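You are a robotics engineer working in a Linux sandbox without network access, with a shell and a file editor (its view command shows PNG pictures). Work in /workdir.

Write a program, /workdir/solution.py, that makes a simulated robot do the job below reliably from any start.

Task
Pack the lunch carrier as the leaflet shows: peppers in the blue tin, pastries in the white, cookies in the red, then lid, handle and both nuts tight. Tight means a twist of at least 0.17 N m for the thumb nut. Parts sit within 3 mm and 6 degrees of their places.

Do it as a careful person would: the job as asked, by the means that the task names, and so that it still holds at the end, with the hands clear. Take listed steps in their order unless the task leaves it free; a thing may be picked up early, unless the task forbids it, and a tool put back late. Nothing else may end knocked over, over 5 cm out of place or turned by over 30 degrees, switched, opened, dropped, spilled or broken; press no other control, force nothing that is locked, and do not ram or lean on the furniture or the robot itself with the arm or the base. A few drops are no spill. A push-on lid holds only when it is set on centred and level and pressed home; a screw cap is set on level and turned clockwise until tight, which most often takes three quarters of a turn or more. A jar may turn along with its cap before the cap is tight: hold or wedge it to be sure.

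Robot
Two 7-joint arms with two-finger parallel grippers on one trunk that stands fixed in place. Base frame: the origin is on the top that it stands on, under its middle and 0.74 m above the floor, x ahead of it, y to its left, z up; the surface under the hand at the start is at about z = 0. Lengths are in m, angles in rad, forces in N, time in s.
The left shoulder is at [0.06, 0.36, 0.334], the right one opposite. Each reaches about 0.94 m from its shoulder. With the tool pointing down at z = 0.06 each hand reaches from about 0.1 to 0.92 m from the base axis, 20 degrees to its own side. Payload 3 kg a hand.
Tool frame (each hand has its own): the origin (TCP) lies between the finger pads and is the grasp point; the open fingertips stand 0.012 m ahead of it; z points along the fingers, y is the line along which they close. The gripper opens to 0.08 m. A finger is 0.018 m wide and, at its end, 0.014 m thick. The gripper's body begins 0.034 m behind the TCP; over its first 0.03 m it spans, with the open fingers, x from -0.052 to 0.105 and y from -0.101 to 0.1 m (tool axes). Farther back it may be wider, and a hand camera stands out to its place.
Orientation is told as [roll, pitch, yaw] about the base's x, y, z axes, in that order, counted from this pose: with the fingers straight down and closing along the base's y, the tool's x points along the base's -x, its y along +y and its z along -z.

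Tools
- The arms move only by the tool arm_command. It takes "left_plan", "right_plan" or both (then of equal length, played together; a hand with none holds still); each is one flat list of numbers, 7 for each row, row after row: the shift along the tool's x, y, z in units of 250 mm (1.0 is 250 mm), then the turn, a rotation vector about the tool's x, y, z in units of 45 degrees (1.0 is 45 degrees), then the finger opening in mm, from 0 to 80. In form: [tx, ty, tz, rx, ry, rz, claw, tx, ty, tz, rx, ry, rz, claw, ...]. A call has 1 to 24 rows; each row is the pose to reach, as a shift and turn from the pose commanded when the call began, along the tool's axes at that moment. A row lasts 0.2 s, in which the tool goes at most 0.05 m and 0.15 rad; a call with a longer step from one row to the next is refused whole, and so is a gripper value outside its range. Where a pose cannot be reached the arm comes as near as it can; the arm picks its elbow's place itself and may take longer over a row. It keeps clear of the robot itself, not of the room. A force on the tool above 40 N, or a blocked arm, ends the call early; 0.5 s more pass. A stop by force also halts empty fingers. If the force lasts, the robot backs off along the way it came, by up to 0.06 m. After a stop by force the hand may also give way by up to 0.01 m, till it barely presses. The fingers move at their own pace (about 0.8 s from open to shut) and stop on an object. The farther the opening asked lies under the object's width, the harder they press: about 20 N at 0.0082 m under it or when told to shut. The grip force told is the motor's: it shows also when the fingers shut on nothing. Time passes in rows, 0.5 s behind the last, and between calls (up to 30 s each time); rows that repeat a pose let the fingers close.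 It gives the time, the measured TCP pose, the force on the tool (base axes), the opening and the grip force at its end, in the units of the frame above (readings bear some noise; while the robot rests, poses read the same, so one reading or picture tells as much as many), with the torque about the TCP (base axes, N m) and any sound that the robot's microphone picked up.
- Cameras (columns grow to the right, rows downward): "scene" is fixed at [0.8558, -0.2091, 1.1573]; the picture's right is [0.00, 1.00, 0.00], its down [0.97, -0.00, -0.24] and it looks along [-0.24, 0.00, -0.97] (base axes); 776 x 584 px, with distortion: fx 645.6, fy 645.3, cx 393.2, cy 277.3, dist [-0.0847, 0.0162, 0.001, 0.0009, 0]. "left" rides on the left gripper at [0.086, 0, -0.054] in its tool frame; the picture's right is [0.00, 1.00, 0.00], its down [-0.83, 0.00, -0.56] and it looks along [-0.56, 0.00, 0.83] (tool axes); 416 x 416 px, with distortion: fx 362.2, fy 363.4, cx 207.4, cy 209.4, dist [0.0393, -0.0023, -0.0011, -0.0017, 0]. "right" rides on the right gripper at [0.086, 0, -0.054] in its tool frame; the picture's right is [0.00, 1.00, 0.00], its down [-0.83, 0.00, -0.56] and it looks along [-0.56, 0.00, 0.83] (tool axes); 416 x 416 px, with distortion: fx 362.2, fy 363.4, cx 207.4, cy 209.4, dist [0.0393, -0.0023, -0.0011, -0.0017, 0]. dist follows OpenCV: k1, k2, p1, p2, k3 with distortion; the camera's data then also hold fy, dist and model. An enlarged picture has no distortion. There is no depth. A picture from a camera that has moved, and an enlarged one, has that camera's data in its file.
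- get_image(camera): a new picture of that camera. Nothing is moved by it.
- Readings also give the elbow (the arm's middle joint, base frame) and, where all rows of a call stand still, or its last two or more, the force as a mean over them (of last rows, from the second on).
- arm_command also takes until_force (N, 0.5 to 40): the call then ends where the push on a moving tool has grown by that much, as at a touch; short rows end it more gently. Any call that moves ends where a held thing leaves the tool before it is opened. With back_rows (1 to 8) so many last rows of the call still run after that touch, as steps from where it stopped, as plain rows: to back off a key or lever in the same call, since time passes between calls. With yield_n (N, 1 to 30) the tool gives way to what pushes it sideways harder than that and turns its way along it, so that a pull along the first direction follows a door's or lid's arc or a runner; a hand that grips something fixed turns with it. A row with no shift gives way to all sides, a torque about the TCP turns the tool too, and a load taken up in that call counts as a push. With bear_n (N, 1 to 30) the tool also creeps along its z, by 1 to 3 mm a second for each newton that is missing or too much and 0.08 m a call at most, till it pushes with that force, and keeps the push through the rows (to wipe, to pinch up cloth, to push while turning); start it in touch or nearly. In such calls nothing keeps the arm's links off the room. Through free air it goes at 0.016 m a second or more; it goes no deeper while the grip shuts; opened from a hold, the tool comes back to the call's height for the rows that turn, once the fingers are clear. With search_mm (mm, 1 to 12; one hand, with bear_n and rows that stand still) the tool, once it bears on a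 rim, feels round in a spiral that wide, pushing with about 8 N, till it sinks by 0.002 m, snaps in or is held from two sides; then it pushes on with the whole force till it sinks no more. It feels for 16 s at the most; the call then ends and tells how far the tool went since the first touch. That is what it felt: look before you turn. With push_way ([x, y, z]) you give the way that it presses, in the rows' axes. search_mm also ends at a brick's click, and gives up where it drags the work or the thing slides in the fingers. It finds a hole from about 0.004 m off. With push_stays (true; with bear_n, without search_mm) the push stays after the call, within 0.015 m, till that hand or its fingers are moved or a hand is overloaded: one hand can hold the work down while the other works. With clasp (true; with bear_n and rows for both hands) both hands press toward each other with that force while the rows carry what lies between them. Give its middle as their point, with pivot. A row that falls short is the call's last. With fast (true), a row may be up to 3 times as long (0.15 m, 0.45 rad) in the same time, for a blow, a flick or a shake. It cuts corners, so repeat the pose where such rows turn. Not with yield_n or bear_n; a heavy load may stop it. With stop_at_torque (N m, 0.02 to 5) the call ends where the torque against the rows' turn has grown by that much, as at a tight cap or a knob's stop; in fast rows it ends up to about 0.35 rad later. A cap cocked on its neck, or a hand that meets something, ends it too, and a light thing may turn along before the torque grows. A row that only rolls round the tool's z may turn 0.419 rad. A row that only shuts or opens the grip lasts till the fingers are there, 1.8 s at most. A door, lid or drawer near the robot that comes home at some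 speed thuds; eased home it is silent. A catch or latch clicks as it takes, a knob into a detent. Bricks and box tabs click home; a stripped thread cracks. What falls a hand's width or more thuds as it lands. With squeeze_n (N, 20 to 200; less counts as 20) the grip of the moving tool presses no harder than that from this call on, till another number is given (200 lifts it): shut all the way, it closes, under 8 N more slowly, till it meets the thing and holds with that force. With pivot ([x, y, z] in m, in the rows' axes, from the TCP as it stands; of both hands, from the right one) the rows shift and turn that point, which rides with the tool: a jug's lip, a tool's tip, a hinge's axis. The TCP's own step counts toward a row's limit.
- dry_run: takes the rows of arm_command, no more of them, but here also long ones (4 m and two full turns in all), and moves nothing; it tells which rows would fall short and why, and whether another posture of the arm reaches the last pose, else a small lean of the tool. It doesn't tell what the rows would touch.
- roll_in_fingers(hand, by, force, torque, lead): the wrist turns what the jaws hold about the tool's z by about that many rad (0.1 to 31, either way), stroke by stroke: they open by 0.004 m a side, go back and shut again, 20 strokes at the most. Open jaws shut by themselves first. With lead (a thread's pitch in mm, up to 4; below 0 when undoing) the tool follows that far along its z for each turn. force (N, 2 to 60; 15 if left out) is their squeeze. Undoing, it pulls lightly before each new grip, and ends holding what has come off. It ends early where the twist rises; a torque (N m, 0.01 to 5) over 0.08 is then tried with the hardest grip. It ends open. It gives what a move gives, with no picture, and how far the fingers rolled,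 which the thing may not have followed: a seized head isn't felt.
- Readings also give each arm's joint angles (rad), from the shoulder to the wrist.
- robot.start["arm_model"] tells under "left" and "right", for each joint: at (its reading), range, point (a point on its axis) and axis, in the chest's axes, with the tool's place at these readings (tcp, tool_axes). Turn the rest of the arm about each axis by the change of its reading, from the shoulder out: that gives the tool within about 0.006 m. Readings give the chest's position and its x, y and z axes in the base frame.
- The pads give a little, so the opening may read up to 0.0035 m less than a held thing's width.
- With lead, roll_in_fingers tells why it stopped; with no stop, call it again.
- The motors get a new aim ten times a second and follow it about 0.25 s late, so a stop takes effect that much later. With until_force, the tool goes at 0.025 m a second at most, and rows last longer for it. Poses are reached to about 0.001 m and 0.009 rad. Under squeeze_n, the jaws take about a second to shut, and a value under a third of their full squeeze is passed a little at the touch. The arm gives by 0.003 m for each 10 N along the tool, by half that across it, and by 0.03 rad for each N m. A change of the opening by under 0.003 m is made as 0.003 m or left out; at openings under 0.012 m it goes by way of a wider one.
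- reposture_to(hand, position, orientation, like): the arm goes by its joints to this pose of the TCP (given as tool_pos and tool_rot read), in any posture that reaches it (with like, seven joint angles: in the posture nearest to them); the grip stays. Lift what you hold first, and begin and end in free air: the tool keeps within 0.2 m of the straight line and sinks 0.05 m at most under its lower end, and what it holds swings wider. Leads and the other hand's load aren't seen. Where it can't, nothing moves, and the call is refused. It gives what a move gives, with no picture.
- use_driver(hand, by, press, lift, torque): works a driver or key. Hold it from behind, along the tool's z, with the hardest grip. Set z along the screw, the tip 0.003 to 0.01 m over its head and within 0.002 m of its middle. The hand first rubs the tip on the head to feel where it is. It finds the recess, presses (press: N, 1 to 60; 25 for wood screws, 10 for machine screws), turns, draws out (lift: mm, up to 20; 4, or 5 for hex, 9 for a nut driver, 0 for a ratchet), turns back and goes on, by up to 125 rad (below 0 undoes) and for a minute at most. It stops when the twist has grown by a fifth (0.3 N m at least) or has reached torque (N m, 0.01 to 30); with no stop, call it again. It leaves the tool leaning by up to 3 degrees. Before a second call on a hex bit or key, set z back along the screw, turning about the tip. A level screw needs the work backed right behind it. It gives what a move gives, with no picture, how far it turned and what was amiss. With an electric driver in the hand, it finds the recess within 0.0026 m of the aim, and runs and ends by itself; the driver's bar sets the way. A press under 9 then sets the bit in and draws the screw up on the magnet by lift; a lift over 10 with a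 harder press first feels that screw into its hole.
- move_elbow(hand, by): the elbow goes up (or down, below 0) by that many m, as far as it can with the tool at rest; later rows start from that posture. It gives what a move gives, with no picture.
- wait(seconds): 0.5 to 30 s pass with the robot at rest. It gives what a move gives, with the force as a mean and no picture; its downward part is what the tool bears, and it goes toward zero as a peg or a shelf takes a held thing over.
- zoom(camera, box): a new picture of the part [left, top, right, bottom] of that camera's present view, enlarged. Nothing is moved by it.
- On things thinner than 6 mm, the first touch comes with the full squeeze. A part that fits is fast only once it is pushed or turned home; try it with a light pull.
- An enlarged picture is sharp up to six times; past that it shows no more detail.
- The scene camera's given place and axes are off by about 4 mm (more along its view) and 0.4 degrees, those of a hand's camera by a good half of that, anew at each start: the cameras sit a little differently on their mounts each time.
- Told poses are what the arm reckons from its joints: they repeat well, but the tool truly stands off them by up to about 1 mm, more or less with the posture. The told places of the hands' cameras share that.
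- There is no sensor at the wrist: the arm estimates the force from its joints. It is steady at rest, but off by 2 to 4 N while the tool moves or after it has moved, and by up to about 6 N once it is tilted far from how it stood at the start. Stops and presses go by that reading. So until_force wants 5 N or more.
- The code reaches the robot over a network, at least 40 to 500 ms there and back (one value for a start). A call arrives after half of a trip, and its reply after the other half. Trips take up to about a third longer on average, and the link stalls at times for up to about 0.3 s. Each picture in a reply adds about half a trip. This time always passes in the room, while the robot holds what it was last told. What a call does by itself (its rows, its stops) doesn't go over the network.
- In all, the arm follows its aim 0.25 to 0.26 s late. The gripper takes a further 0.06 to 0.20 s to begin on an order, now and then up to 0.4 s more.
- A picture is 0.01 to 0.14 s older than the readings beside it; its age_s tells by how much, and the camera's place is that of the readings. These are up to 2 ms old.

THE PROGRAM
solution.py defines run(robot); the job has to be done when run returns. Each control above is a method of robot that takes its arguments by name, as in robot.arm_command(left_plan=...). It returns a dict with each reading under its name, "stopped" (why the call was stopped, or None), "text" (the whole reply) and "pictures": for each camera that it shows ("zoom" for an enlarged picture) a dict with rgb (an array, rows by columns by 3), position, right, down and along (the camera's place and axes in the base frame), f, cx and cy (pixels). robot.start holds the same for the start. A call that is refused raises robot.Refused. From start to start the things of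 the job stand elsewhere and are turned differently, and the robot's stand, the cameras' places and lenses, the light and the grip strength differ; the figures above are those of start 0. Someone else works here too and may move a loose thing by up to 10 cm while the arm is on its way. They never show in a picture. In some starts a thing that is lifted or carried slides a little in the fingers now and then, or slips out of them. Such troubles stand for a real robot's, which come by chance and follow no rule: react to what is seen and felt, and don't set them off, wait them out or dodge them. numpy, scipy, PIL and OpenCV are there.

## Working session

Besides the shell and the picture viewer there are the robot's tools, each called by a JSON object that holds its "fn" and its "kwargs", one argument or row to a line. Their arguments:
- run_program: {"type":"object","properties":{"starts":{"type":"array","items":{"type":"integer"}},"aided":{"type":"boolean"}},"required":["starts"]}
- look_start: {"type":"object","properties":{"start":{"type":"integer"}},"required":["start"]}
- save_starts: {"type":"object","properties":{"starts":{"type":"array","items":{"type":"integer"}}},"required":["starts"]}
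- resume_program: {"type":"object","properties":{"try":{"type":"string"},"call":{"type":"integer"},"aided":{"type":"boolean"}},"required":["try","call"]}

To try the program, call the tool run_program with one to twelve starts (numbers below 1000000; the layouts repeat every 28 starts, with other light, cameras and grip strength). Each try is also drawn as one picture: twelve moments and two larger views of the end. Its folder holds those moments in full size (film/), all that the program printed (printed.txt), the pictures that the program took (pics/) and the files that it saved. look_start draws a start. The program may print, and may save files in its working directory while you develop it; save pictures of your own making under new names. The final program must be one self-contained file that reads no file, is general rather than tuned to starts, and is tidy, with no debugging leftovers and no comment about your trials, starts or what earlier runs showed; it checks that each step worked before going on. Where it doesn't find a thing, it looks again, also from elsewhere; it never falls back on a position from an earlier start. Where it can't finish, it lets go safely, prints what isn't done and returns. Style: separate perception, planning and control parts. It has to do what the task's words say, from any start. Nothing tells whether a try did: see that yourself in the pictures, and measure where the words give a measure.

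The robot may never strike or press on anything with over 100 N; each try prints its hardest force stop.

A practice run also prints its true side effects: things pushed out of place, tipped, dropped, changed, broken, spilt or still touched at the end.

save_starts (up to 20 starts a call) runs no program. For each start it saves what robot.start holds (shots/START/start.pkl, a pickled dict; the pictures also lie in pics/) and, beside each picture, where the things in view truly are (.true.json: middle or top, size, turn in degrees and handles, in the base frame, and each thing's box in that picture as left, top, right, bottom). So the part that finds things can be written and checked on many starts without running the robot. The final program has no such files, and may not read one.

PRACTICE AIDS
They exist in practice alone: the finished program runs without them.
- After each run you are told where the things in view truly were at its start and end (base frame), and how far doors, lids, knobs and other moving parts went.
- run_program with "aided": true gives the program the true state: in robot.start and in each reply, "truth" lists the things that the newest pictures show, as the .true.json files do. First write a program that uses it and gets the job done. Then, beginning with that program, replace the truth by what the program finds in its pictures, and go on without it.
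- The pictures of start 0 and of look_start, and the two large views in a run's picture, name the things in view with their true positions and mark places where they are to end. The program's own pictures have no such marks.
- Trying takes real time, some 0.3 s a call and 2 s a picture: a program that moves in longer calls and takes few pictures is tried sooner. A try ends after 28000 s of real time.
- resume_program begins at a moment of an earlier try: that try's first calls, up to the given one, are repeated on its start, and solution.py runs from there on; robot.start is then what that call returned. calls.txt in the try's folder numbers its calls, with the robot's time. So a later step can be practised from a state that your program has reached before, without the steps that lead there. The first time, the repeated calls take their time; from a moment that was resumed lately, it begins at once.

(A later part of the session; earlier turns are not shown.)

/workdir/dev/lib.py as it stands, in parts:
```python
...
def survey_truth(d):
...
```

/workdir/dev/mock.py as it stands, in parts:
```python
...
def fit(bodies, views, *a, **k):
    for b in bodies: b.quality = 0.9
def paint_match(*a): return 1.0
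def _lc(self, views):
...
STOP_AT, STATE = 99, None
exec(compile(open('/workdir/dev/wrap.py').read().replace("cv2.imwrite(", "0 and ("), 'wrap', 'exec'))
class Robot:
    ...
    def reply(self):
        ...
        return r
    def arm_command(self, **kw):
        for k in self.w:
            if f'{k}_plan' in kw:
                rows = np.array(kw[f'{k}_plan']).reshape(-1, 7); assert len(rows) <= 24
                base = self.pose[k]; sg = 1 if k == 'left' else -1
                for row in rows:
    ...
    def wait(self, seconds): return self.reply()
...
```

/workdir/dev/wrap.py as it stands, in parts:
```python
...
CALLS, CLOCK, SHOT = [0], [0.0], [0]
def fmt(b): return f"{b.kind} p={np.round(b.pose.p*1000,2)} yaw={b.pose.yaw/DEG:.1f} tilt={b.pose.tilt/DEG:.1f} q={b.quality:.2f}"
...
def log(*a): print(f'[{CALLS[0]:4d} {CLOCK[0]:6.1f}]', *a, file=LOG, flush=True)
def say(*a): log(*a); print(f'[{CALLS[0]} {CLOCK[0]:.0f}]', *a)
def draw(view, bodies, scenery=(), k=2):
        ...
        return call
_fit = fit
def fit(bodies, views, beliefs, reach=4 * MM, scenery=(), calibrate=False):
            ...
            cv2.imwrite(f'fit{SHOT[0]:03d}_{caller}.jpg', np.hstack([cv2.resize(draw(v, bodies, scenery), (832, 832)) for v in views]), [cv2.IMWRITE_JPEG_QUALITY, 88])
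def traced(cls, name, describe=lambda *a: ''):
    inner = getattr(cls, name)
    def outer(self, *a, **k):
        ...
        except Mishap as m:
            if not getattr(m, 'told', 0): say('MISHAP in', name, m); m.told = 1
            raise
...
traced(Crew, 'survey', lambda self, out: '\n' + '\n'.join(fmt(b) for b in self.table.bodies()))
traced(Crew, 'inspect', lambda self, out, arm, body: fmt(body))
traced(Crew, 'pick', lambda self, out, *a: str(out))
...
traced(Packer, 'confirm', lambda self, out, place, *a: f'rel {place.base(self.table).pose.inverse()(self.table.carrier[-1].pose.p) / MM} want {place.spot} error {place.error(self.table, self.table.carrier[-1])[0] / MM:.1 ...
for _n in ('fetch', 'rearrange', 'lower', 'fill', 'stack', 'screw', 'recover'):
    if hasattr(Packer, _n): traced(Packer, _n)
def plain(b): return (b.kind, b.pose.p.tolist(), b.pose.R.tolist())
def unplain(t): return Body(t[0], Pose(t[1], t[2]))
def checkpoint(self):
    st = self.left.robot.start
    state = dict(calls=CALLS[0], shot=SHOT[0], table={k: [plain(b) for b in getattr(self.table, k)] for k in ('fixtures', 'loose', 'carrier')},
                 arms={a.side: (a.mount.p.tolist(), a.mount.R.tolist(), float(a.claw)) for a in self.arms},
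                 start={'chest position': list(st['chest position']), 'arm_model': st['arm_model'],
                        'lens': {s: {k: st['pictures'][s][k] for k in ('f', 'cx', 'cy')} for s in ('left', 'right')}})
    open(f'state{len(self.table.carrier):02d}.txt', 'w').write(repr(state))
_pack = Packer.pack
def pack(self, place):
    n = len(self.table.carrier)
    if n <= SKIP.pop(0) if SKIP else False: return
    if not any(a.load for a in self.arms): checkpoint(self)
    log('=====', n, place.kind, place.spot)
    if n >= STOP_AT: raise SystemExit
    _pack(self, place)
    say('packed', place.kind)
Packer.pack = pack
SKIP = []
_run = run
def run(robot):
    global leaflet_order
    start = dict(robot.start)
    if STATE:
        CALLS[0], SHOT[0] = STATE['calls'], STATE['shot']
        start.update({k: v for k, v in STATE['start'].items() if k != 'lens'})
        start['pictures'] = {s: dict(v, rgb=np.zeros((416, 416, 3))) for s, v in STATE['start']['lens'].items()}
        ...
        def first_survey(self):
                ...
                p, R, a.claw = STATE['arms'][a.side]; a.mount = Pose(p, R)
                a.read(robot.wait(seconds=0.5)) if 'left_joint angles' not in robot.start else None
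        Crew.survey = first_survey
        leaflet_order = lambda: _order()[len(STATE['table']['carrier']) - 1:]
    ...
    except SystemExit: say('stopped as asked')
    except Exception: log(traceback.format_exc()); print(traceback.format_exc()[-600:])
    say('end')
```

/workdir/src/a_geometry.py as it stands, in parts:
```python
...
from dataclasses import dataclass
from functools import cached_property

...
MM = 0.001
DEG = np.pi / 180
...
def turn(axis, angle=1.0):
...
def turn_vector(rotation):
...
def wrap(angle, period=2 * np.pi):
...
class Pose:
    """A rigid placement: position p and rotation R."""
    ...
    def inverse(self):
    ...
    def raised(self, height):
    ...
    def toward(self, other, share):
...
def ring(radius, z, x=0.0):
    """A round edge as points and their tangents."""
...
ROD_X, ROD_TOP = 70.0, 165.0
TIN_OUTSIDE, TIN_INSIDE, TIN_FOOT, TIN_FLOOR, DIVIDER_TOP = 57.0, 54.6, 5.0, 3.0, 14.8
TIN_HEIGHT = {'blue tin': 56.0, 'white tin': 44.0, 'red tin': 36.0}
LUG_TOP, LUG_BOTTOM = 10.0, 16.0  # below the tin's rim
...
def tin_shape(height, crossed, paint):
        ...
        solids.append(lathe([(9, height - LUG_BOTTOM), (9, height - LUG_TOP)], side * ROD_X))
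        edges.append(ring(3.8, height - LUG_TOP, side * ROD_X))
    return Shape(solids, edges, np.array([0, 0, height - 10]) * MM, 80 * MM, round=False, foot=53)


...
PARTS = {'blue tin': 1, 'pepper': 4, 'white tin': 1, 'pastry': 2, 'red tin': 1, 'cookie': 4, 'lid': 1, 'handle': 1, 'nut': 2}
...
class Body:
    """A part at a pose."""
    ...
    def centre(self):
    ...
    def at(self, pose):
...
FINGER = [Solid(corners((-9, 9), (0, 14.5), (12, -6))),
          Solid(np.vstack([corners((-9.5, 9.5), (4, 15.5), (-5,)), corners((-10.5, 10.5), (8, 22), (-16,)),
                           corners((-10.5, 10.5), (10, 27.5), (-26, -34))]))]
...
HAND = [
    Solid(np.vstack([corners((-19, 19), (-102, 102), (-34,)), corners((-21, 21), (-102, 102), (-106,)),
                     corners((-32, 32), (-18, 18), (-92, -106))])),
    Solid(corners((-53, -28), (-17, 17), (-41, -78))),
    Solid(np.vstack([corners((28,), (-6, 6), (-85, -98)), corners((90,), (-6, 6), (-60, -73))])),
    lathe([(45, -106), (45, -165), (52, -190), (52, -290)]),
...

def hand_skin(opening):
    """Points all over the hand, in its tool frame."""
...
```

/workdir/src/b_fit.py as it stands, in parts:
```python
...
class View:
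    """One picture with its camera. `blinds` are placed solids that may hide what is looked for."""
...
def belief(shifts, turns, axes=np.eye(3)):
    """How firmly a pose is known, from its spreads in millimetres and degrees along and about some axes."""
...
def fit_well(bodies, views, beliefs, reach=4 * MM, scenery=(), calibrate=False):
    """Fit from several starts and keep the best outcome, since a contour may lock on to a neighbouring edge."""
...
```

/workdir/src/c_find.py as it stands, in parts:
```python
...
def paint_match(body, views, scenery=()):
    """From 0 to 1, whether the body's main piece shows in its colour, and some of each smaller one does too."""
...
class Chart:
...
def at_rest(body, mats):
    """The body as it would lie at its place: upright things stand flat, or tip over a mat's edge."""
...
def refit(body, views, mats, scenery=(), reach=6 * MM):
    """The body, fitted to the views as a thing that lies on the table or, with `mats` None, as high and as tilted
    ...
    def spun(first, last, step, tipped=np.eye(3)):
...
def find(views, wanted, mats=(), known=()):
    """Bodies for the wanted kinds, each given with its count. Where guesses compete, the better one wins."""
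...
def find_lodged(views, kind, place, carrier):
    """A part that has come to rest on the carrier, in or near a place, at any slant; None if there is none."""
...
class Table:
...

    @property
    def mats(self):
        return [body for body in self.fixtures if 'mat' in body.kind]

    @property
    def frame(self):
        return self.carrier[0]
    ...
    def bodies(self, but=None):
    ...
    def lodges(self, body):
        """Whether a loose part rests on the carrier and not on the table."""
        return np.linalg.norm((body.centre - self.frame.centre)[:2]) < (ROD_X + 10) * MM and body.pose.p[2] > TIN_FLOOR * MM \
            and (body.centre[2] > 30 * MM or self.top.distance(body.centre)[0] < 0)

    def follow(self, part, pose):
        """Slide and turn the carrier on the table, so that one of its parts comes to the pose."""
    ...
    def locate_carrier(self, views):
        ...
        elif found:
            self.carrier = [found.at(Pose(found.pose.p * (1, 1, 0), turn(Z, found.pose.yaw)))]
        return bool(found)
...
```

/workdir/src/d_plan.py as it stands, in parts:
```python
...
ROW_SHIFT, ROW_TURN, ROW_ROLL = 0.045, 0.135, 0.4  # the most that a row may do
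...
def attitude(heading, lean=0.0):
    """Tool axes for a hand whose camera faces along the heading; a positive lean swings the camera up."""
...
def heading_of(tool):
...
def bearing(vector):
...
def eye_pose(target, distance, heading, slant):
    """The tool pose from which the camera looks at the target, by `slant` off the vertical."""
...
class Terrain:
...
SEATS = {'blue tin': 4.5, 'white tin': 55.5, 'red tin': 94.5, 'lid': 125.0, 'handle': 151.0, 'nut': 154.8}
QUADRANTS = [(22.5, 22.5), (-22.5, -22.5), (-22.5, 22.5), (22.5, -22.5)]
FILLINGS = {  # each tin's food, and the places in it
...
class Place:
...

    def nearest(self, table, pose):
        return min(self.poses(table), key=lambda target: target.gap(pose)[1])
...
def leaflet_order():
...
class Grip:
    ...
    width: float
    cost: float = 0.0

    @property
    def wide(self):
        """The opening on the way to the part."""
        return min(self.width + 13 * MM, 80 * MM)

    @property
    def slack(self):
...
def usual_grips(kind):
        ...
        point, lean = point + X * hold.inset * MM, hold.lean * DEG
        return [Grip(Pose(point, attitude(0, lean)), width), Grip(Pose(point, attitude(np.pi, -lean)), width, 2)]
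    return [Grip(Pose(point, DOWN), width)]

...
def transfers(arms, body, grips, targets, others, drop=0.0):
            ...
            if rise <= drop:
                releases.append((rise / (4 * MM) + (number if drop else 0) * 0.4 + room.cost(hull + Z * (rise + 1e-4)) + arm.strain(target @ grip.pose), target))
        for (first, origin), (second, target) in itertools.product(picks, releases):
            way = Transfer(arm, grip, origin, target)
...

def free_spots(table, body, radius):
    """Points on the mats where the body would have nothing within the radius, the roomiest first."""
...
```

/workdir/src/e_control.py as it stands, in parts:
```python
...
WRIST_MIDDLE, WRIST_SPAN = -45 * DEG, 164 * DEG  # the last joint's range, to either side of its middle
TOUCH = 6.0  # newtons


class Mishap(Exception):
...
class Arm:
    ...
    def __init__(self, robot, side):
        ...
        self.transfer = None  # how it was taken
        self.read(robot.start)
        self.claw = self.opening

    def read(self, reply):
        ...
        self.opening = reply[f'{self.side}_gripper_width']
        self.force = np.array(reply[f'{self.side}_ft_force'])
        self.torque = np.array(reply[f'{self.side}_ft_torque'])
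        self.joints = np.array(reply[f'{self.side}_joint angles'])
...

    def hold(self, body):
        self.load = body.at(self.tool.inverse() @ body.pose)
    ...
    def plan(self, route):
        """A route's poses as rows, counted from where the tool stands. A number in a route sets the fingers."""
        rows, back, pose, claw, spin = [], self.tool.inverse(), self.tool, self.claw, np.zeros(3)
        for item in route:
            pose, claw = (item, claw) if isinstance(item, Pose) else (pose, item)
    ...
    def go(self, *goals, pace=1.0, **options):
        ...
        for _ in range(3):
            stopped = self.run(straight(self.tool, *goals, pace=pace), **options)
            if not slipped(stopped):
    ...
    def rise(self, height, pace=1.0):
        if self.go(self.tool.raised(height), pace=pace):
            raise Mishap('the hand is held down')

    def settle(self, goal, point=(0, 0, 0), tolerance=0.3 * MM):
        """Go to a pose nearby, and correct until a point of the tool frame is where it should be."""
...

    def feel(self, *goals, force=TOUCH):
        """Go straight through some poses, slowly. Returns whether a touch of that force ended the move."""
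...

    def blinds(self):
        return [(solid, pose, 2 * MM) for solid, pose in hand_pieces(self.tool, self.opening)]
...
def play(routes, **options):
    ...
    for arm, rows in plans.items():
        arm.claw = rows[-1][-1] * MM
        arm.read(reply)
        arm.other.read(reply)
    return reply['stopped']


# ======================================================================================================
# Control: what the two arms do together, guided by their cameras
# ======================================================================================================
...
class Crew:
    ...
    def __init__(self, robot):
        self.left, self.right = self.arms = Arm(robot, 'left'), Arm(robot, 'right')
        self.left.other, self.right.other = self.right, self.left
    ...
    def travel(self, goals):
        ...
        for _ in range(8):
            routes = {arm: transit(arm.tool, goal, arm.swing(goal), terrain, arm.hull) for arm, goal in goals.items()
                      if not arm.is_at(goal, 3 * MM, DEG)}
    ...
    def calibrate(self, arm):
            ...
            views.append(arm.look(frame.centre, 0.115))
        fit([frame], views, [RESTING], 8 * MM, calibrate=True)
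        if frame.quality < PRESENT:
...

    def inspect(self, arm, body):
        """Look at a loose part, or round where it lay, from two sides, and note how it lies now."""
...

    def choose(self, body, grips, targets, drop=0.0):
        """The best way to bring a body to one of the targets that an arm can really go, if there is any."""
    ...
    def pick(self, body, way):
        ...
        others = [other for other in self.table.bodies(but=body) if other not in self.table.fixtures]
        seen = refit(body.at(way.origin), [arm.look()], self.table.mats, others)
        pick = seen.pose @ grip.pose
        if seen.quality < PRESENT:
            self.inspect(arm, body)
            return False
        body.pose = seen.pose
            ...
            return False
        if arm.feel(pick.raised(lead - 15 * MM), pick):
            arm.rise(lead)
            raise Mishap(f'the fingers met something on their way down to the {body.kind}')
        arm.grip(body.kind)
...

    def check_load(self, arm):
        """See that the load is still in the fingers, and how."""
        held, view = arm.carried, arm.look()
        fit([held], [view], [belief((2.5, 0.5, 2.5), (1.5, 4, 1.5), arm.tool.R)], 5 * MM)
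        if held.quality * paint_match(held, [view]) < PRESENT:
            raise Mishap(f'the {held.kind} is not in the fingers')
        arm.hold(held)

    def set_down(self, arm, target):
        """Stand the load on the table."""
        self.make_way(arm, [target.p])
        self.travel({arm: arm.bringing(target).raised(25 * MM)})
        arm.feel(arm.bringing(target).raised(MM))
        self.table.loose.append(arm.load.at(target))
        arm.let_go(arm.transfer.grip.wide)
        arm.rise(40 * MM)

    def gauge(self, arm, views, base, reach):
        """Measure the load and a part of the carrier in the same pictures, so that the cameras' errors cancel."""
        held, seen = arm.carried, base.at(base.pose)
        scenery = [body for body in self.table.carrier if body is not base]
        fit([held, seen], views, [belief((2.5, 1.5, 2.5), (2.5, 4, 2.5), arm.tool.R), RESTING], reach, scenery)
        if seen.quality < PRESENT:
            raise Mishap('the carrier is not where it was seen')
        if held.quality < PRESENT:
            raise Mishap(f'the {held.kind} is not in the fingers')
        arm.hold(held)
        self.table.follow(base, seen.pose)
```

```bash
cd /workdir && python3 - <<'EOF'
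p='/workdir/src/c_find.py'; s=open(p).read()
a=s.index("        return np.linalg.norm((body.centre - self.frame.centre)[:2]) < (ROD_X"); b=s.index("    def follow(self")
s=s[:a]+"        return np.linalg.norm((body.centre - self.frame.centre)[:2]) < TIN_OUTSIDE * MM or body.centre[2] > 70 * MM\n\n"+s[b:]
open(p,'w').write(s)

p='/workdir/src/a_geometry.py'; s=open(p).read()
s=s.replace("from functools import cached_property","from functools import cached_property, lru_cache")
s=s.replace("def hand_skin(opening):","@lru_cache(maxsize=32)\ndef hand_skin(opening):")
s=s.replace('''        edges.append(ring(3.8, height - LUG_TOP, side * ROD_X))
''','''        edges += [ring(radius, height - LUG_TOP, side * ROD_X) for radius in (3.8, 8.8)]
''')
s=s.replace('''    @property
    def yaw(self):''','''    def levelled(self, z):
        """Standing flat at a height."""
        return Pose((*self.p[:2], z), turn(Z, self.yaw))

    @property
    def yaw(self):''')
open(p,'w').write(s)

p='/workdir/src/c_find.py'; s=open(p).read()
s=s.replace("found.at(Pose(found.pose.p * (1, 1, 0), turn(Z, found.pose.yaw)))","found.at(found.pose.levelled(0))")
open(p,'w').write(s)

p='/workdir/src/d_plan.py'; s=open(p).read()
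s=s.replace('''    cost: float = 0.0

    @property
    def wide(self):
        """The opening on the way to the part."""
        return min(self.width + 13 * MM, 80 * MM)
''','''    cost: float = 0.0
    play: float = 13 * MM

    @property
    def wide(self):
        """The opening on the way to the part."""
        return min(self.width + self.play, 80 * MM)
''')
s=s.replace('''        return [Grip(Pose(point, attitude(0, lean)), width), Grip(Pose(point, attitude(np.pi, -lean)), width, 2)]
''','''        return [Grip(Pose(point, attitude(heading, sign * lean)), width, flipped + cramped, play * MM)
                for heading, sign, flipped in ((0, 1, 0), (np.pi, -1, 2)) for play, cramped in ((13, 0), (4, 9))]
''')
s=s.replace('''                releases.append((rise / (4 * MM) + (number if drop else 0) * 0.4 + room.cost(hull + Z * (rise + 1e-4)) + arm.strain(target @ grip.pose), target))
''','''                tool, swings = target @ grip.pose, (-STROKE / 2, STROKE / 2) if body.kind == 'nut' else (0,)
                cost = room.cost(hull + Z * (rise + 1e-4)) + max(arm.strain(tool.spun(swing)) for swing in swings)
                releases.append((cost + rise / (4 * MM) + (0.4 * number if drop else 0), target))
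''')
s=s.replace('''def free_spots(''','''def release_pose(arm, target, carrier):
    """The tool pose at which to let go of food: as deep as the opened fingers fit, if need be a little off the wall."""
    terrain, options = Terrain(carrier, 1.5 * MM), []
    for inward in (0, 0.6 * MM, 1.2 * MM):
        tool = arm.bringing(target @ Pose(X * inward))
        rise = max(0, -terrain.gap(arm.hull(tool, arm.transfer.grip.slack))) + Room.CLEARANCE
        options.append((rise + 4 * inward, tool.raised(rise)))
    return min(options, key=lambda option: option[0])[1]


def free_spots(''')
open(p,'w').write(s)

p='/workdir/src/e_control.py'; s=open(p).read()
s=s.replace('''        self.read(robot.start)
        self.claw = self.opening
''','''        self.read(robot.start)
        self.aim, self.claw = self.tool, self.opening  # what the arm and the fingers were last told
''')
s=s.replace('''        self.force = np.array(reply[f'{self.side}_ft_force'])
''','''        self.squeeze = reply[f'{self.side}_gripper_force']
''')
s=s.replace('''    def hold(self, body):''','''    @property
    def pinching(self):
        """Whether the fingers have stopped on something."""
        return self.squeeze > 1.5 and self.opening > self.claw + 0.5 * MM

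    def hold(self, body):''')
s=s.replace('''        """A route's poses as rows, counted from where the tool stands. A number in a route sets the fingers."""
        rows, back, pose, claw, spin = [], self.tool.inverse(), self.tool, self.claw, np.zeros(3)
''','''        """A route's poses as rows, counted from the last aim. A number in a route sets the fingers."""
        rows, back, pose, claw, spin = [], self.aim.inverse(), self.aim, self.claw, np.zeros(3)
''')
s=s.replace("straight(self.tool, *goals, pace=pace)","straight(self.aim, *goals, pace=pace)")
s=s.replace("if self.go(self.tool.raised(height), pace=pace):","if self.go(self.aim.raised(height), pace=pace):")
a=s.index("    def settle("); b=s.index("    def feel(")
s=s[:a]+'''    def clear_off(self):
        """Go straight up until the fingers and their load are over the height of the rods."""
        lowest = min(self.hull(self.tool)[:, 2])
        if lowest < HOVER:
            self.rise(HOVER - lowest)

'''+s[b:]
s=s.replace('''    def blinds(self):''','''    def roll(self, start, angle):
        """Rows that only turn the tool about its own axis; clockwise, seen from above, for a positive angle."""
        count = int(abs(angle) / ROW_ROLL) + 1
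        return [start.spun(angle * (k + 1) / count) for k in range(count)]

    def blinds(self):''')
s=s.replace('''        arm.claw = rows[-1][-1] * MM
        arm.read(reply)
        arm.other.read(reply)
''','''        arm.read(reply)
        arm.other.read(reply)
        last = np.array(rows[-1])
        arm.aim, arm.claw = arm.aim @ Pose(last[:3] * 0.25, turn(last[3:6], 45 * DEG)), last[6] * MM
        on_course = not reply['stopped'] and arm.is_at(arm.aim, 2 * MM, DEG)
        arm.aim = arm.aim.toward(arm.tool, 0.35 if on_course else 1)  # the joints move in steps, so readings scatter
''')
s=s.replace("TOUCH = 6.0  # newtons\n","TOUCH = 6.0  # newtons\nHOVER = (ROD_TOP + 14) * MM  # the height of a part's base over the carrier, before it goes down\n")
s=s.replace("transit(arm.tool, goal, arm.swing(goal)","transit(arm.aim, goal, arm.swing(goal)")
s=s.replace("fit([frame], views, [RESTING], 8 * MM, calibrate=True)","fit_well([frame], views, [RESTING], 6 * MM, calibrate=True)")
a=s.index("    def inspect("); b=s.index("    def choose(")
s=s[:a]+'''    def look_round(self, centre, distance):
        """Two pictures of a spot from above, taken from two sides by the nearer arm."""
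        arm = min(self.arms, key=lambda arm: arm.distance(centre))
        self.make_way(arm, [centre - 0.1 * arm.sign * Y])
        views, ahead = [], bearing(centre - arm.shoulder)
        for heading in sorted((ahead - 50 * DEG, ahead + 50 * DEG), key=lambda heading: abs(wrap(heading - heading_of(arm.tool)))):
            self.travel({arm: eye_pose(centre, distance, heading, 30 * DEG)})
            views.append(arm.look())
        return views

    def inspect(self, body):
        """Look at a part on the table, or round where it lay, and note how it lies now."""
        others = [other for other in self.table.bodies(but=body) if other not in self.table.mats]
        found = find(self.look_round(body.centre, 0.24 + body.shape.radius), {body.kind: 1}, self.table.mats, others)
        if not found:
            raise Mishap(f'the {body.kind} is not where it was seen')
        body.pose = found[0].pose

'''+s[b:]
s=s.replace('''        seen = refit(body.at(way.origin), [arm.look()], self.table.mats, others)
''','''        seen = refit(body.at(way.origin), [arm.look()], None if self.table.lodges(body) else self.table.mats, others)
''')
s=s.replace("            self.inspect(arm, body)\n","            self.inspect(body)\n")
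s=s.replace('''        if arm.feel(pick.raised(lead - 15 * MM), pick):
            arm.rise(lead)
''','''        if arm.feel(pick.raised(lead - 15 * MM), pick):
''')
a=s.index("    def check_load(")
s=s[:a]+'''    def check_load(self, arm):
        """See that the load is still in the fingers, and how. Returns by what angle it has turned in them."""
        held, view = arm.carried, arm.look()
        fit_well([held], [view], [belief((2.5, 0.5, 2.5), (1.5, 4, 1.5), arm.tool.R)], 4 * MM)
        if held.quality * paint_match(held, [view]) < PRESENT:
            raise Mishap(f'the {held.kind} is not in the fingers')
        turned = held.pose.gap(arm.carried.pose)[1]
        arm.hold(held)
        return turned

    def set_down(self, arm, target):
        """Stand the load on the table."""
        self.make_way(arm, [target.p])
        self.travel({arm: arm.bringing(target).raised(25 * MM)})
        arm.feel(arm.bringing(target).raised(MM))
        self.table.loose.append(arm.load.at(target))
        arm.let_go(arm.transfer.grip.wide)
        arm.rise(40 * MM)

    def free_hands(self):
        """Put back what a hand holds, and take both hands up and away from what they were at."""
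        for arm in self.arms:
            if arm.load and arm.pinching:
                origin = arm.load.at(arm.transfer.origin)
                if self.table.lodges(origin):
                    spot = free_spots(self.table, origin, origin.shape.radius)[0]
                    origin = origin.at(Pose(spot, turn(Z, origin.pose.yaw)))
                arm.clear_off()
                self.set_down(arm, origin.pose)
            elif arm.load or arm.pinching:
                arm.let_go(arm.opening + 4 * MM)
            arm.clear_off()

    def gauge(self, arm, views, base):
        """Measure the load and a part of the carrier in the same pictures, so that the cameras' errors cancel."""
        held, seen = arm.carried, base.at(base.pose)
        scenery = [body for body in self.table.carrier if body is not base]
        fit_well([held, seen], views, [belief((2.5, 1.5, 2.5), (1.5, 4, 2.5), arm.tool.R), STANDING], 3.5 * MM, scenery)
        if seen.quality < PRESENT:
            raise Mishap('the carrier is not where it was seen')
        if held.quality < PRESENT:
            raise Mishap(f'the {held.kind} is not in the fingers')
        arm.hold(held)
        self.table.follow(base, seen.pose)
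'''
open(p,'w').write(s)
EOF
cat > src/f_job.py <<'EOF'


# ======================================================================================================
# The job
# ======================================================================================================

ATTEMPTS = 4
ALLOWED_SHIFT, ALLOWED_TURN = 3 * MM, 6 * DEG
TIGHT = 0.3  # newton metres, well over what counts as tight
MOST_STROKES = 30


class Packer(Crew):
    """The steps of the leaflet."""

    def fetch(self, place):
        """Take up a part for a place, standing it up first if it has fallen over. Returns the arm that holds it."""
        inspected = set()
        for _ in range(8):
            spare = [body for body in self.table.loose if body.kind == place.kind]
            if not spare:
                raise Mishap(f'no {place.kind} is to be seen')
            lodged = [body for body in spare if self.table.lodges(body)]
            body = min(lodged or spare, key=lambda body: body.pose.tilt + np.linalg.norm(body.centre - self.table.frame.centre))
            if body.pose.tilt > 3 * DEG and body not in inspected and not lodged:
                self.inspect(body)
                inspected.add(body)
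            drop = FOOD_DROP if place.kind in FOODS else 0.0
            way = None if body.fallen else self.choose(body, usual_grips(body.kind), place.poses(self.table), drop)
            if not way:
                self.rearrange(body)
            elif self.pick(body, way):
                return way.arm
        raise Mishap(f'no {place.kind} could be taken up')

    def rearrange(self, body):
        """Stand a part upright on a free spot; if the hand can't, at least move it there as it lies."""
        spots = free_spots(self.table, body, body.shape.radius + 5 * MM)[:6]
        upright = [Pose(spot, turn(Z, yaw)) for spot in spots for yaw in HEADINGS[::2]]
        grips = righting_grips(body) if body.fallen else usual_grips(body.kind)
        way = self.choose(body, grips, upright)
        if not way and body.fallen:
            lying = [at_rest(body.at(Pose(pose.p, pose.R @ body.pose.R)), self.table.mats).pose for pose in upright]
            way = self.choose(body, [grip for grip in grips if (body.pose.R @ grip.pose.R)[2, 2] < -0.95], lying)
        if not way:
            raise Mishap(f'there is no room for the hand at the {body.kind}')
        if self.pick(body, way):
            self.set_down(way.arm, way.target)

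    def target(self, arm, place):
        return place.nearest(self.table, arm.transfer.target)

    def over(self, arm, place, height):
        """The tool pose that holds the load over its place, with its base at a height."""
        target = self.target(arm, place)
        return arm.bringing(target.raised(height - target.p[2]))

    def fill(self, place):
        """Put a piece of food into the topmost tin."""
        arm, tin = self.fetch(place), self.table.top
        self.travel({arm: self.over(arm, place, HOVER), arm.other: self.post(arm.other)})
        side_view = self.watch(arm.other, (tin.centre + arm.tool.p) / 2, 0.12, 1)
        self.gauge(arm, [arm.look(), *side_view], tin)
        goal = release_pose(arm, self.target(arm, place), self.table.carrier)
        if arm.feel(goal.raised(HOVER - goal.p[2]), goal):
            raise Mishap(f'the {place.kind} met something on its way into the {tin.kind}')
        arm.let_go(arm.transfer.grip.slack)
        arm.clear_off()
        self.confirm(place, [arm.look(tin.centre, 0.085)])

    def line_up(self, arm, place):
        """Hold the load over its place, and measure how it stands to the part that it must meet."""
        self.travel({arm: self.over(arm, place, HOVER), arm.other: self.post(arm.other)})
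        if place.kind == 'nut':
            views = [arm.look(), *self.watch(arm.other, arm.carried.pose.p - Z * 20 * MM, 50 * MM, 2)]
        else:
            views = self.watch(arm.other, self.table.frame.pose.p + Z * 0.155, 0.105, 2)
        self.gauge(arm, views, place.base(self.table))

    def stack(self, place):
        """Slip a tin, the handle or a nut over the rods, or set the lid on its tin."""
        arm = self.fetch(place)
        seat, entry = self.target(arm, place).p[2], place.entry(self.table)
        for _ in range(ATTEMPTS):
            self.line_up(arm, place)
            inside = max(entry - 10 * MM, place.rest(self.table) + 2 * MM)
            if not arm.feel(self.over(arm, place, HOVER - 4 * MM), self.over(arm, place, inside)):
                if self.check_load(arm) < 4 * DEG:
                    break
            arm.clear_off()
        else:
            raise Mishap(f'the {place.kind} does not go on')
        arm.feel(arm.aim.raised(seat - 4 * MM - arm.carried.pose.p[2]), force=10)
        if arm.carried.pose.p[2] > place.rest(self.table) + 4 * MM:
            raise Mishap(f'the {place.kind} sticks on its way down')
        if place.kind == 'nut':
            return self.tighten(arm, place)
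        arm.let_go(arm.transfer.grip.wide)
        arm.clear_off()
        self.confirm(place, self.watch(arm.other, place.poses(self.table)[0].p + Z * 0.01, 0.11, 2))

    def tighten(self, arm, place):
        """Turn the nut in the fingers down its rod, stroke by stroke, until it resists."""
        axis = self.target(arm, place)
        middle, wide = axis @ arm.transfer.grip.pose, arm.transfer.grip.width + 6 * MM
        arm.let_go(wide)
        arm.go(middle)
        arm.run(arm.roll(arm.aim, -STROKE / 2))
        for _ in range(MOST_STROKES):
            start = arm.aim
            arm.run([0.0], squeeze_n=200)
            stopped = arm.run(arm.roll(arm.aim, STROKE), stop_at_torque=TIGHT)
            if stopped:
                break
            arm.run([wide, *arm.roll(arm.aim, -STROKE)])
        arm.let_go(wide)
        arm.clear_off()
        self.confirm(place, self.watch(arm.other, axis.p, 0.06, 2))

    def confirm(self, place, views):
        """Check in some pictures that a part sits in its place, and note it as packed."""
        base = place.base(self.table)
        part, seen = Body(place.kind, place.poses(self.table)[0]), base.at(base.pose)
        scenery = [body for body in self.table.carrier if body is not base]
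        fit_well([part, seen], views, [LOOSE if len(views) > 1 else STANDING, STANDING], 3.5 * MM, scenery)
        if seen.quality < PRESENT:
            raise Mishap('the carrier is not where it was seen')
        self.table.follow(base, seen.pose)
        shift, angle = place.error(self.table, part)
        if part.quality * paint_match(part, views, scenery) < PRESENT or shift > ALLOWED_SHIFT or angle > ALLOWED_TURN:
            raise Mishap(f'the {place.kind} does not sit in its place')
        self.table.carrier.append(part.at(part.pose.levelled(place.poses(self.table)[0].p[2])))

    def recover(self, place):
        """Free the hands and take stock after a mishap. Returns whether the place has been filled after all."""
        self.free_hands()
        self.survey()
        self.table.loose = [body for body in self.table.loose if not self.table.lodges(body)]
        if sum(body.kind == place.kind for body in self.table.loose + self.table.carrier) < PARTS[place.kind]:
            spot = place.poses(self.table)[0]
            views = self.look_round(spot.p + Z * 0.02, 0.3)
            try:
                self.confirm(place, views)
                return True
            except Mishap:
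                self.table.loose += filter(None, [find_lodged(views, place.kind, spot, self.table.carrier)])
        return False

    def pack(self, place):
        """Fill a place, trying again after mishaps. Returns whether it worked."""
        for attempt in range(ATTEMPTS):
            try:
                if not (attempt and self.recover(place)):
                    (self.fill if place.kind in FOODS else self.stack)(place)
                return True
            except (Mishap, self.robot.Refused) as trouble:
                print(f'While packing a {place.kind}: {trouble}.')
        return False

    def retire(self):
        """Let go of everything and take both hands away from the table."""
        self.free_hands()
        self.travel({arm: arm.parking for arm in self.arms})


def run(robot):
    packer, places = Packer(robot), leaflet_order()
    try:
        packer.survey()
        while places and packer.pack(places[0]):
            places.pop(0)
        packer.retire()
    except (Mishap, robot.Refused) as trouble:
        print(f'Giving up: {trouble}.')
    print('Not packed: ' + ', '.join(place.kind for place in places) if places else 'The carrier is packed.')
EOF
python3 - <<'EOF'
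p='/workdir/src/d_plan.py'; s=open(p).read()
s=s.replace('''    def nearest(self, table, pose):''','''    def rest(self, table):
        """The height at which the part stops when it is lowered; a nut stops where the thread begins."""
        return THREAD_START * MM if self.kind == 'nut' else self.poses(table)[0].p[2]

    def entry(self, table):
        """The height of the part's base at which it meets the rods, or the lid its tin."""
        if self.kind == 'lid':
            return self.rest(table) + TIN_FOOT * MM
        return (ROD_TOP - TIN_HEIGHT.get(self.kind, LUG_BOTTOM) + LUG_BOTTOM) * MM

    def nearest(self, table, pose):''')
s=s.replace("QUADRANTS = [","THREAD_START = 160.0\nQUADRANTS = [",1)
open(p,'w').write(s)
p='/workdir/src/e_control.py'; s=open(p).read()
s=s.replace("        self.left, self.right = self.arms = Arm","        self.robot = robot\n        self.left, self.right = self.arms = Arm")
open(p,'w').write(s)
EOF
```

```text
(no output)
```

```bash
cd /workdir && python3 - <<'EOF'
p='/workdir/src/e_control.py'; s=open(p).read()
a=s.index("    def clear_off("); b=s.index("    def feel(")
s=s[:a]+'''    def clear_off(self):
        """Go straight up until the load is higher than the rods, or the empty hand higher than the whole carrier."""
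        missing = (HOVER if self.load else HOVER + 25 * MM) - self.hull(self.tool)[:, 2].min()
        if missing > 2 * MM:
            self.rise(missing)

'''+s[b:]
s=s.replace("belief((2.5, 1.5, 2.5), (1.5, 4, 2.5), arm.tool.R)","belief((2.5, 0.8, 2.5), (1.5, 4, 2.5), arm.tool.R)")
open(p,'w').write(s)
p='/workdir/src/f_job.py'; s=open(p).read()
a=s.index("        axis = self.target(arm, place)\n"); b=s.index("    def confirm(")
s=s[:a]+'''        seat = self.target(arm, place)
        middle = Pose((*arm.carried.pose.p[:2], seat.p[2]), seat.R) @ arm.transfer.grip.pose
        wide = arm.transfer.grip.width + 6 * MM
        arm.let_go(wide)
        arm.go(middle)
        back = -STROKE / 2
        for _ in range(MOST_STROKES):
            rows = arm.roll(arm.aim, back)
            arm.run([wide, *rows, rows[-1], 0.0], squeeze_n=200)
            if arm.run(arm.roll(arm.aim, STROKE), stop_at_torque=TIGHT):
                break
            back = -STROKE
        arm.let_go(wide)
        arm.clear_off()
        self.confirm(place, self.watch(arm.other, seat.p, 0.06, 2))

'''+s[b:]
open(p,'w').write(s)

p='/workdir/dev/wrap.py'; s=open(p).read()
a=s.index("_fit = fit"); b=s.index("def traced(")
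s=s[:a]+'''def plain(b): return (b.kind, b.pose.p.tolist(), b.pose.R.tolist())
def unplain(t): return Body(t[0], Pose(t[1], t[2]))
def plainview(v):
    return dict(png=cv2.imencode('.png', np.ascontiguousarray(v.rgb))[1], told=(v.told.p, v.told.R), mount=(v.mount.p, v.mount.R), focal=v.focal, middle=v.middle, lens=v.lens,
                blinds=[((FINGER + HAND).index(s), p.p, p.R, m) for s, p, m in v.blinds])
def shown(caller, before, bodies, views, scenery, extra='', **dump):
    SHOT[0] += 1
    log(f' fit{SHOT[0]:03d}', caller, '|', ' | '.join(f'{fmt(b)} d={(b.centre - a.centre) / MM} r={turn_vector(b.pose.R @ a.pose.R.T) / DEG}' for a, b in zip(before, bodies)),
        'slips', [np.round(v.slip / MM, 1).tolist() for v in views], extra)
    cv2.imwrite(f'fit{SHOT[0]:03d}_{caller}.jpg', np.hstack([cv2.resize(draw(v, bodies, scenery), (832, 832)) for v in views]), [cv2.IMWRITE_JPEG_QUALITY, 88])
    pickle.dump(dict(dump, bodies=[plain(b) for b in before], after=[plain(b) for b in bodies], views=[plainview(v) for v in views], scenery=[plain(b) for b in scenery]), open(f'fit{SHOT[0]:03d}_{caller}.pkl', 'wb'))
_fit_well, _refit = fit_well, refit
def fit_well(bodies, views, beliefs, reach=4 * MM, scenery=(), calibrate=False):
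    before, t = [b.at(b.pose) for b in bodies], time.process_time()
    _fit_well(bodies, views, beliefs, reach, scenery, calibrate)
    extra = f'paint {paint_match(bodies[0], views, scenery):.2f} cpu {time.process_time() - t:.1f}' + (f' mount {views[0].mount.p / MM} {turn_vector(views[0].mount.R) / DEG}' if calibrate else '')
    shown(sys._getframe(1).f_code.co_name, before, bodies, views, scenery, extra, beliefs=beliefs, reach=reach)
def refit(body, views, mats, scenery=(), reach=6 * MM):
    out = _refit(body, views, mats, scenery, reach)
    if sys._getframe(1).f_code.co_name == 'pick': shown('pick', [body], [out], views, scenery, mats=mats and [plain(b) for b in mats])
    return out
'''+s[b:]
s=s.replace("def plain(b): return (b.kind, b.pose.p.tolist(), b.pose.R.tolist())\ndef unplain(t): return Body(t[0], Pose(t[1], t[2]))\ndef checkpoint","def checkpoint")
s=s.replace("lambda self, out, arm, body: fmt(body))","lambda self, out, body: fmt(body))")
s=s.replace("('fetch', 'rearrange', 'lower', 'fill', 'stack', 'screw', 'recover')","('fetch', 'rearrange', 'fill', 'stack', 'tighten', 'recover', 'retire')")
s=s.replace("    if n <= SKIP.pop(0) if SKIP else False: return\n","").replace("SKIP = []\n","")
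s=s.replace("    _pack(self, place)\n    say('packed', place.kind)\n","    done = _pack(self, place)\n    log('packed' if done else 'FAILED', place.kind)\n    return done\n")
s=s.replace("say('MISHAP in', name, m)","log('MISHAP in', name, m)")
s=s.replace("                a.read(robot.wait(seconds=0.5)) if 'left_joint angles' not in robot.start else None\n","")
s=s.replace("    start = dict(robot.start)\n    if STATE:\n","    start = dict(robot.start)\n    if STATE:\n        if 'left_joint angles' not in start: start = dict(robot.wait(seconds=0.5)); STATE['calls'] += 1\n")
s=s.replace("print(traceback.format_exc()[-600:])","print(traceback.format_exc()[-300:])")
s=s.replace("ATTEMPTS_DEV","")
open(p,'w').write(s)

p='/workdir/dev/mock.py'; s=open(p).read()
s=s.replace("def paint_match","def fit_well(bodies, *a, **k): fit(bodies, None)\ndef paint_match")
s=s.replace('.replace("cv2.imwrite(", "0 and (")','.replace("cv2.imwrite(", "0 and (").replace("pickle.dump(", "0 and (")')
s=s.replace("    def arm_command(self, **kw):\n","    def arm_command(self, **kw):\n        if 'stop_at_torque' in kw:\n            self.n = getattr(self, 'n', 0) + 1\n            if self.n % 5 == 0: return dict(self.reply(), stopped='torque')\n")
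open(p,'w').write(s)
EOF
cat >> dev/lib.py <<'EOF'
def unplain(t): return Body(t[0], Pose(t[1], t[2]))
def loadfit(f):
    d = pickle.load(open(f, 'rb')); V = []
    for v in d['views']:
        R = v['told'][1]
        V.append(View(dict(rgb=cv2.imdecode(v['png'], 1), position=v['told'][0], right=R[:, 0], down=R[:, 1], along=R[:, 2], f=v['focal'][0], fy=v['focal'][1], cx=v['middle'][0], cy=v['middle'][1], dist=v['lens']),
                      Pose(*v['mount']), [((FINGER + HAND)[i], Pose(p, R), m) for i, p, R, m in v['blinds']]))
    d['views'] = V
    for k in ('bodies', 'after', 'scenery', 'mats'):
        if d.get(k): d[k] = [unplain(t) for t in d[k]]
    return d
EOF
for s in 10 0 22 25; do python3 dev/mock.py $s; grep -E "choose ->|MISHAP|Error" /tmp/mock/log.txt | cut -c15-150 | awk 'NR>5' ; done 2>&1 | head -120
```

```text
While packing a nut: there is no room for the hand at the nut.
While packing a nut: there is no room for the hand at the nut.
While packing a nut: there is no room for the hand at the nut.
While packing a nut: there is no room for the hand at the nut.
Not packed: nut, nut
[311 368] end
cpu 14.582076479
choose -> right pick [ 639.94 -467.39   47.  ] h147 lean 0 release [523.29 -81.67  94.5 ] h90 lean 0 gripcost 0.0 cpu 0.3
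choose -> left pick [552.81  75.43  29.  ] h-90 lean 6 release [467.44 -61.3   79.5 ] h-90 lean 6 gripcost 0 cpu 0.6
choose -> right pick [545.06 192.95  29.  ] h-165 lean 6 release [ 467.53 -102.3    79.5 ] h90 lean 6 gripcost 0 cpu 0.6
choose -> right pick [ 388.79 -350.68   38.99] h-14 lean 0 release [523.29 -81.67 125.5 ] h90 lean 0 gripcost 0.0 cpu 0.3
choose -> left pick [477.97  72.51  24.5 ] h-60 lean 6 release [449.19 -63.59 114.  ] h-45 lean 6 gripcost 0 cpu 0.7
choose -> left pick [469.17 157.96  24.5 ] h-15 lean 6 release [ 485.79 -100.02  114.  ] h-45 lean 6 gripcost 2 cpu 0.5
choose -> left pick [462.05 223.92  24.5 ] h30 lean 6 release [ 449.27 -100.1   114.  ] h45 lean 6 gripcost 0 cpu 0.7
choose -> left pick [500.11 380.9   16.5 ] h90 lean 6 release [485.7 -63.5 114. ] h45 lean 6 gripcost 2 cpu 0.9
choose -> right pick [ 410.17 -463.93   35.  ] h30 lean 0 release [467.49 -81.8  152.  ] h90 lean 0 gripcost 0.0 cpu 0.4
choose -> left pick [380.94 134.39  44.2 ] h-72 lean 12 release [467.49 -81.8  187.2 ] h-90 lean 12 gripcost 1.5 cpu 0.3
choose -> none cpu 0.3
choose -> none cpu 0.3
MISHAP in rearrange there is no room for the hand at the nut
choose -> none cpu 0.3
choose -> none cpu 0.3
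MISHAP in rearrange there is no room for the hand at the nut
choose -> none cpu 0.3
choose -> none cpu 0.3
MISHAP in rearrange there is no room for the hand at the nut
choose -> none cpu 0.4
choose -> none cpu 0.3
MISHAP in rearrange there is no room for the hand at the nut
The carrier is packed.
[391 483] end
cpu 38.559015933
choose -> right pick [ 617.09 -331.67   27.46] h28 lean 34 release [ 597.75 -320.63   32.08] h30 lean 52 gripcost 0.0 cpu 7.4
choose -> right pick [ 603.95 -320.63   40.99] h0 lean 13 release [ 444.79 -172.07   40.5 ] h-29 lean 13 gripcost 0 cpu 0.7
choose -> left pick [543.54 305.06  26.67] h-94 lean 29 release [ 591.83 -369.33   38.09] h150 lean 56 gripcost 1.75 cpu 6.6
choose -> right pick [ 597.9  -366.61   41.  ] h90 lean 13 release [ 489.42 -197.24   40.5 ] h151 lean 13 gripcost 0 cpu 0.8
choose -> right pick [ 562.07 -603.98   47.  ] h70 lean 0 release [ 482.09 -238.4    94.5 ] h-164 lean 0 gripcost 0.0 cpu 0.2
choose -> left pick [562.87  48.6   29.  ] h-105 lean 6 release [ 486.85 -179.15   79.5 ] h-164 lean 6 gripcost 0 cpu 0.8
choose -> left pick [399.43 244.43  29.  ] h-45 lean 6 release [ 447.36 -190.16   79.5 ] h16 lean 6 gripcost 0 cpu 0.9
choose -> right pick [ 383.75 -356.64   39.  ] h170 lean 0 release [ 452.11 -130.91  125.5 ] h-164 lean 0 gripcost 0.0 cpu 0.3
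choose -> left pick [475.63 -50.27  24.5 ] h-120 lean 6 release [ 479.78 -162.16  114.  ] h-119 lean 6 gripcost 0 cpu 0.7
choose -> left pick [482.29  62.7   24.5 ] h-135 lean 6 release [ 454.42 -207.15  114.  ] h-119 lean 6 gripcost 2 cpu 0.8
choose -> left pick [496.95 146.92  24.5 ] h-45 lean 6 release [ 444.61 -171.97  114.  ] h-29 lean 6 gripcost 0 cpu 0.7
choose -> left pick [476.63 251.24  24.5 ] h-75 lean 6 release [ 489.59 -197.34  114.  ] h151 lean 6 gripcost 0 cpu 0.7
choose -> right pick [ 394.96 -552.69   35.  ] h0 lean 0 release [ 467.1  -184.65  152.  ] h16 lean 0 gripcost 0.0 cpu 0.5
choose -> left pick [407.4  59.6  44.2] h-89 lean 0 release [ 467.1  -184.65  187.2 ] h-164 lean 0 gripcost 0.0 cpu 0.3
choose -> left pick [580.31 136.58  23.5 ] h165 lean 0 release [ 399.67 -203.46  170.3 ] h-164 lean 0 gripcost 0.0 cpu 0.3
choose -> left pick [608.38 278.88  18.47] h88 lean 35 release [ 534.53 -165.85  170.3 ] h-164 lean 0 gripcost 0.0 cpu 0.3
While packing a pepper: no pepper is to be seen.
While packing a handle: there is no room for the hand at the handle.
While packing a handle: there is no room for the hand at the handle.
While packing a handle: there is no room for the hand at the handle.
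While packing a handle: there is no room for the hand at the handle.
Not packed: handle, nut, nut
[288 344] end
cpu 17.680158927
choose -> right pick [ 589.67 -631.92   47.  ] h-53 lean 0 release [ 433.78 -255.15   94.5 ] h15 lean 0 gripcost 0.0 cpu 0.3
choose -> left pick [577.3  -26.97  29.  ] h-135 lean 6 release [ 438.94 -195.93   79.5 ] h-165 lean 6 gripcost 0 cpu 0.7
choose -> left pick [569.71  99.4   29.  ] h-60 lean 6 release [ 399.38 -206.67   79.5 ] h15 lean 6 gripcost 0 cpu 0.7
choose -> right pick [ 290.79 -434.37   31.  ] h15 lean 0 release [ 433.78 -255.15  125.5 ] h15 lean 0 gripcost 0.0 cpu 0.3
choose -> left pick [504.6  -41.82  24.5 ] h-105 lean 6 release [ 432.  -178.9  114. ] h-120 lean 6 gripcost 0 cpu 0.7
choose -> left pick [493.06  46.72  24.5 ] h-60 lean 6 release [ 406.32 -223.7   114.  ] h-120 lean 6 gripcost 2 cpu 0.7
choose -> left pick [421.62 203.1   24.5 ] h-60 lean 6 release [ 396.76 -188.46  114.  ] h-30 lean 6 gripcost 0 cpu 0.7
choose -> left pick [546.28 283.71  19.42] h-59 lean 8 release [ 441.56 -214.14  114.  ] h150 lean 6 gripcost 0 cpu 0.8
choose -> right pick [ 396.39 -590.8    35.  ] h-0 lean 0 release [ 419.16 -201.3   152.  ] h15 lean 0 gripcost 0.0 cpu 0.4
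choose -> none cpu 1.2
choose -> none cpu 0.4
MISHAP in rearrange there is no room for the hand at the handle
choose -> none cpu 1.1
choose -> none cpu 0.4
MISHAP in rearrange there is no room for the hand at the handle
choose -> none cpu 0.8
choose -> none cpu 0.4
MISHAP in rearrange there is no room for the hand at the handle
choose -> none cpu 1.0
choose -> none cpu 0.3
MISHAP in rearrange there is no room for the hand at the handle
The carrier is packed.
[350 419] end
cpu 14.067758503
choose -> right pick [ 602.14 -615.55   47.  ] h107 lean 0 release [ 505.98 -227.2    94.5 ] h158 lean 0 gripcost 0.0 cpu 0.3
choose -> left pick [549.26 -44.66  29.  ] h-60 lean 6 release [ 507.68 -167.77   79.5 ] h-22 lean 6 gripcost 0 cpu 0.9
choose -> left pick [557.69  89.22  29.  ] h-120 lean 6 release [ 545.75 -183.01   79.5 ] h158 lean 6 gripcost 0 cpu 0.7
choose -> right pick [ 409.02 -358.63   47.77] h95 lean 10 release [ 547.45 -123.59  125.5 ] h158 lean 0 gripcost 0.0 cpu 0.3
choose -> left pick [481.02 -24.02  24.5 ] h-45 lean 6 release [ 502.98 -185.56  114.  ] h23 lean 6 gripcost 0 cpu 0.9
choose -> left pick [473.48  54.17  24.5 ] h45 lean 6 release [ 550.45 -165.22  114.  ] h23 lean 6 gripcost 2 cpu 0.7
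choose -> left pick [637.44 279.44  20.66] h61 lean 10 release [ 536.88 -199.13  114.  ] h-67 lean 6 gripcost 2 cpu 0.7
choose -> left pick [429.94 274.52  22.06] h-72 lean 14 release [ 516.55 -151.66  114.  ] h-67 lean 6 gripcost 0 cpu 0.7
choose -> right pick [ 382.83 -625.05   35.  ] h90 lean 0 release [ 526.71 -175.39  152.  ] h158 lean 0 gripcost 0.0 cpu 0.4
choose -> left pick [407.86  60.06  44.2 ] h-90 lean 0 release [ 526.71 -175.39  187.2 ] h-22 lean 0 gripcost 0.0 cpu 0.3
choose -> left pick [536.7  180.17  23.5 ] h-0 lean 0 release [ 591.7 -201.4  170.3] h-22 lean 0 gripcost 0.0 cpu 0.3
choose -> left pick [558.34 254.01  23.5 ] h0 lean 0 release [ 461.72 -149.38  170.3 ] h-22 lean 0 gripcost 0.0 cpu 0.3
```

```bash
cd /workdir && cat > dev/t12.py <<'EOF'
exec(open('/workdir/dev/lib.py').read())
np.set_printoptions(precision=1, suppress=True)
for s in (10,22):
    DET=pickle.load(open(f'v/det{s}.pkl','rb'))
    for k,v in DET.items():
        for t in v:
            if t[0] in ('nut','handle','leaflet','food mat','frame'): print(s,fmt(unplain(t)))
    print([ (t['name'],t['centre'],t['yaw'],t['tilt']) for t in survey_truth(f'runs/013_start{s}') if 'nut' in t['name'] or 'handle' in t['name']])
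EOF
python3 dev/t12.py; python3 - <<'EOF'
import sys; sys.path.insert(0,'/workdir/dev')
import cv2, numpy as np
ims=[cv2.imread(f'/workdir/runs/013_start{s}/pics/{n}.png')[::-1,::-1] for s in (10,22) for n in ('002_left','005_left','008_left')]
cv2.imwrite('/workdir/v/a.png',np.vstack([np.hstack(ims[:3]),np.hstack(ims[3:])]))
EOF
```

```text
10 leaflet p=[319.5 177.2   0. ] yaw=-3.13 tilt=0.0 q=0.00
10 food mat p=[517. 198.   0.] yaw=-0.01 tilt=0.0 q=0.00
10 nut p=[639.6 387.6  -0. ] yaw=0.00 tilt=0.0 q=0.00
10 handle p=[380.9 134.4   8. ] yaw=107.80 tilt=0.0 q=0.00
10 nut p=[411.2 376.6   0. ] yaw=0.00 tilt=0.0 q=0.00
10 frame p=[467.5 -81.8   0. ] yaw=90.13 tilt=0.0 q=0.00
[('carrier handle', [0.385, 0.136, 0.03], 108.0, 0)]
22 food mat p=[525.5 101.1  -0. ] yaw=4.78 tilt=0.0 q=0.00
22 leaflet p=[318.5  99.8   0. ] yaw=-0.92 tilt=0.0 q=0.00
22 nut p=[507.7 224.9   8. ] yaw=-0.00 tilt=0.0 q=0.00
22 nut p=[641.6 160.6   8. ] yaw=-0.00 tilt=0.0 q=0.00
22 handle p=[367.4 108.4  10.7] yaw=-85.46 tilt=93.4 q=0.00
22 frame p=[ 419.2 -201.3   -0. ] yaw=15.18 tilt=0.0 q=0.00
[('carrier handle', [0.347, 0.107, 0.009], -85.0, 94)][ WARN:0@0.019] global loadsave.cpp:275 findDecoder imread_('/workdir/runs/013_start10/pics/005_left.png'): can't open/read file: check file path/integrity
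Traceback (most recent call last):
  File "<stdin>", line 3, in <module>
TypeError: 'NoneType' object is not subscriptable
```

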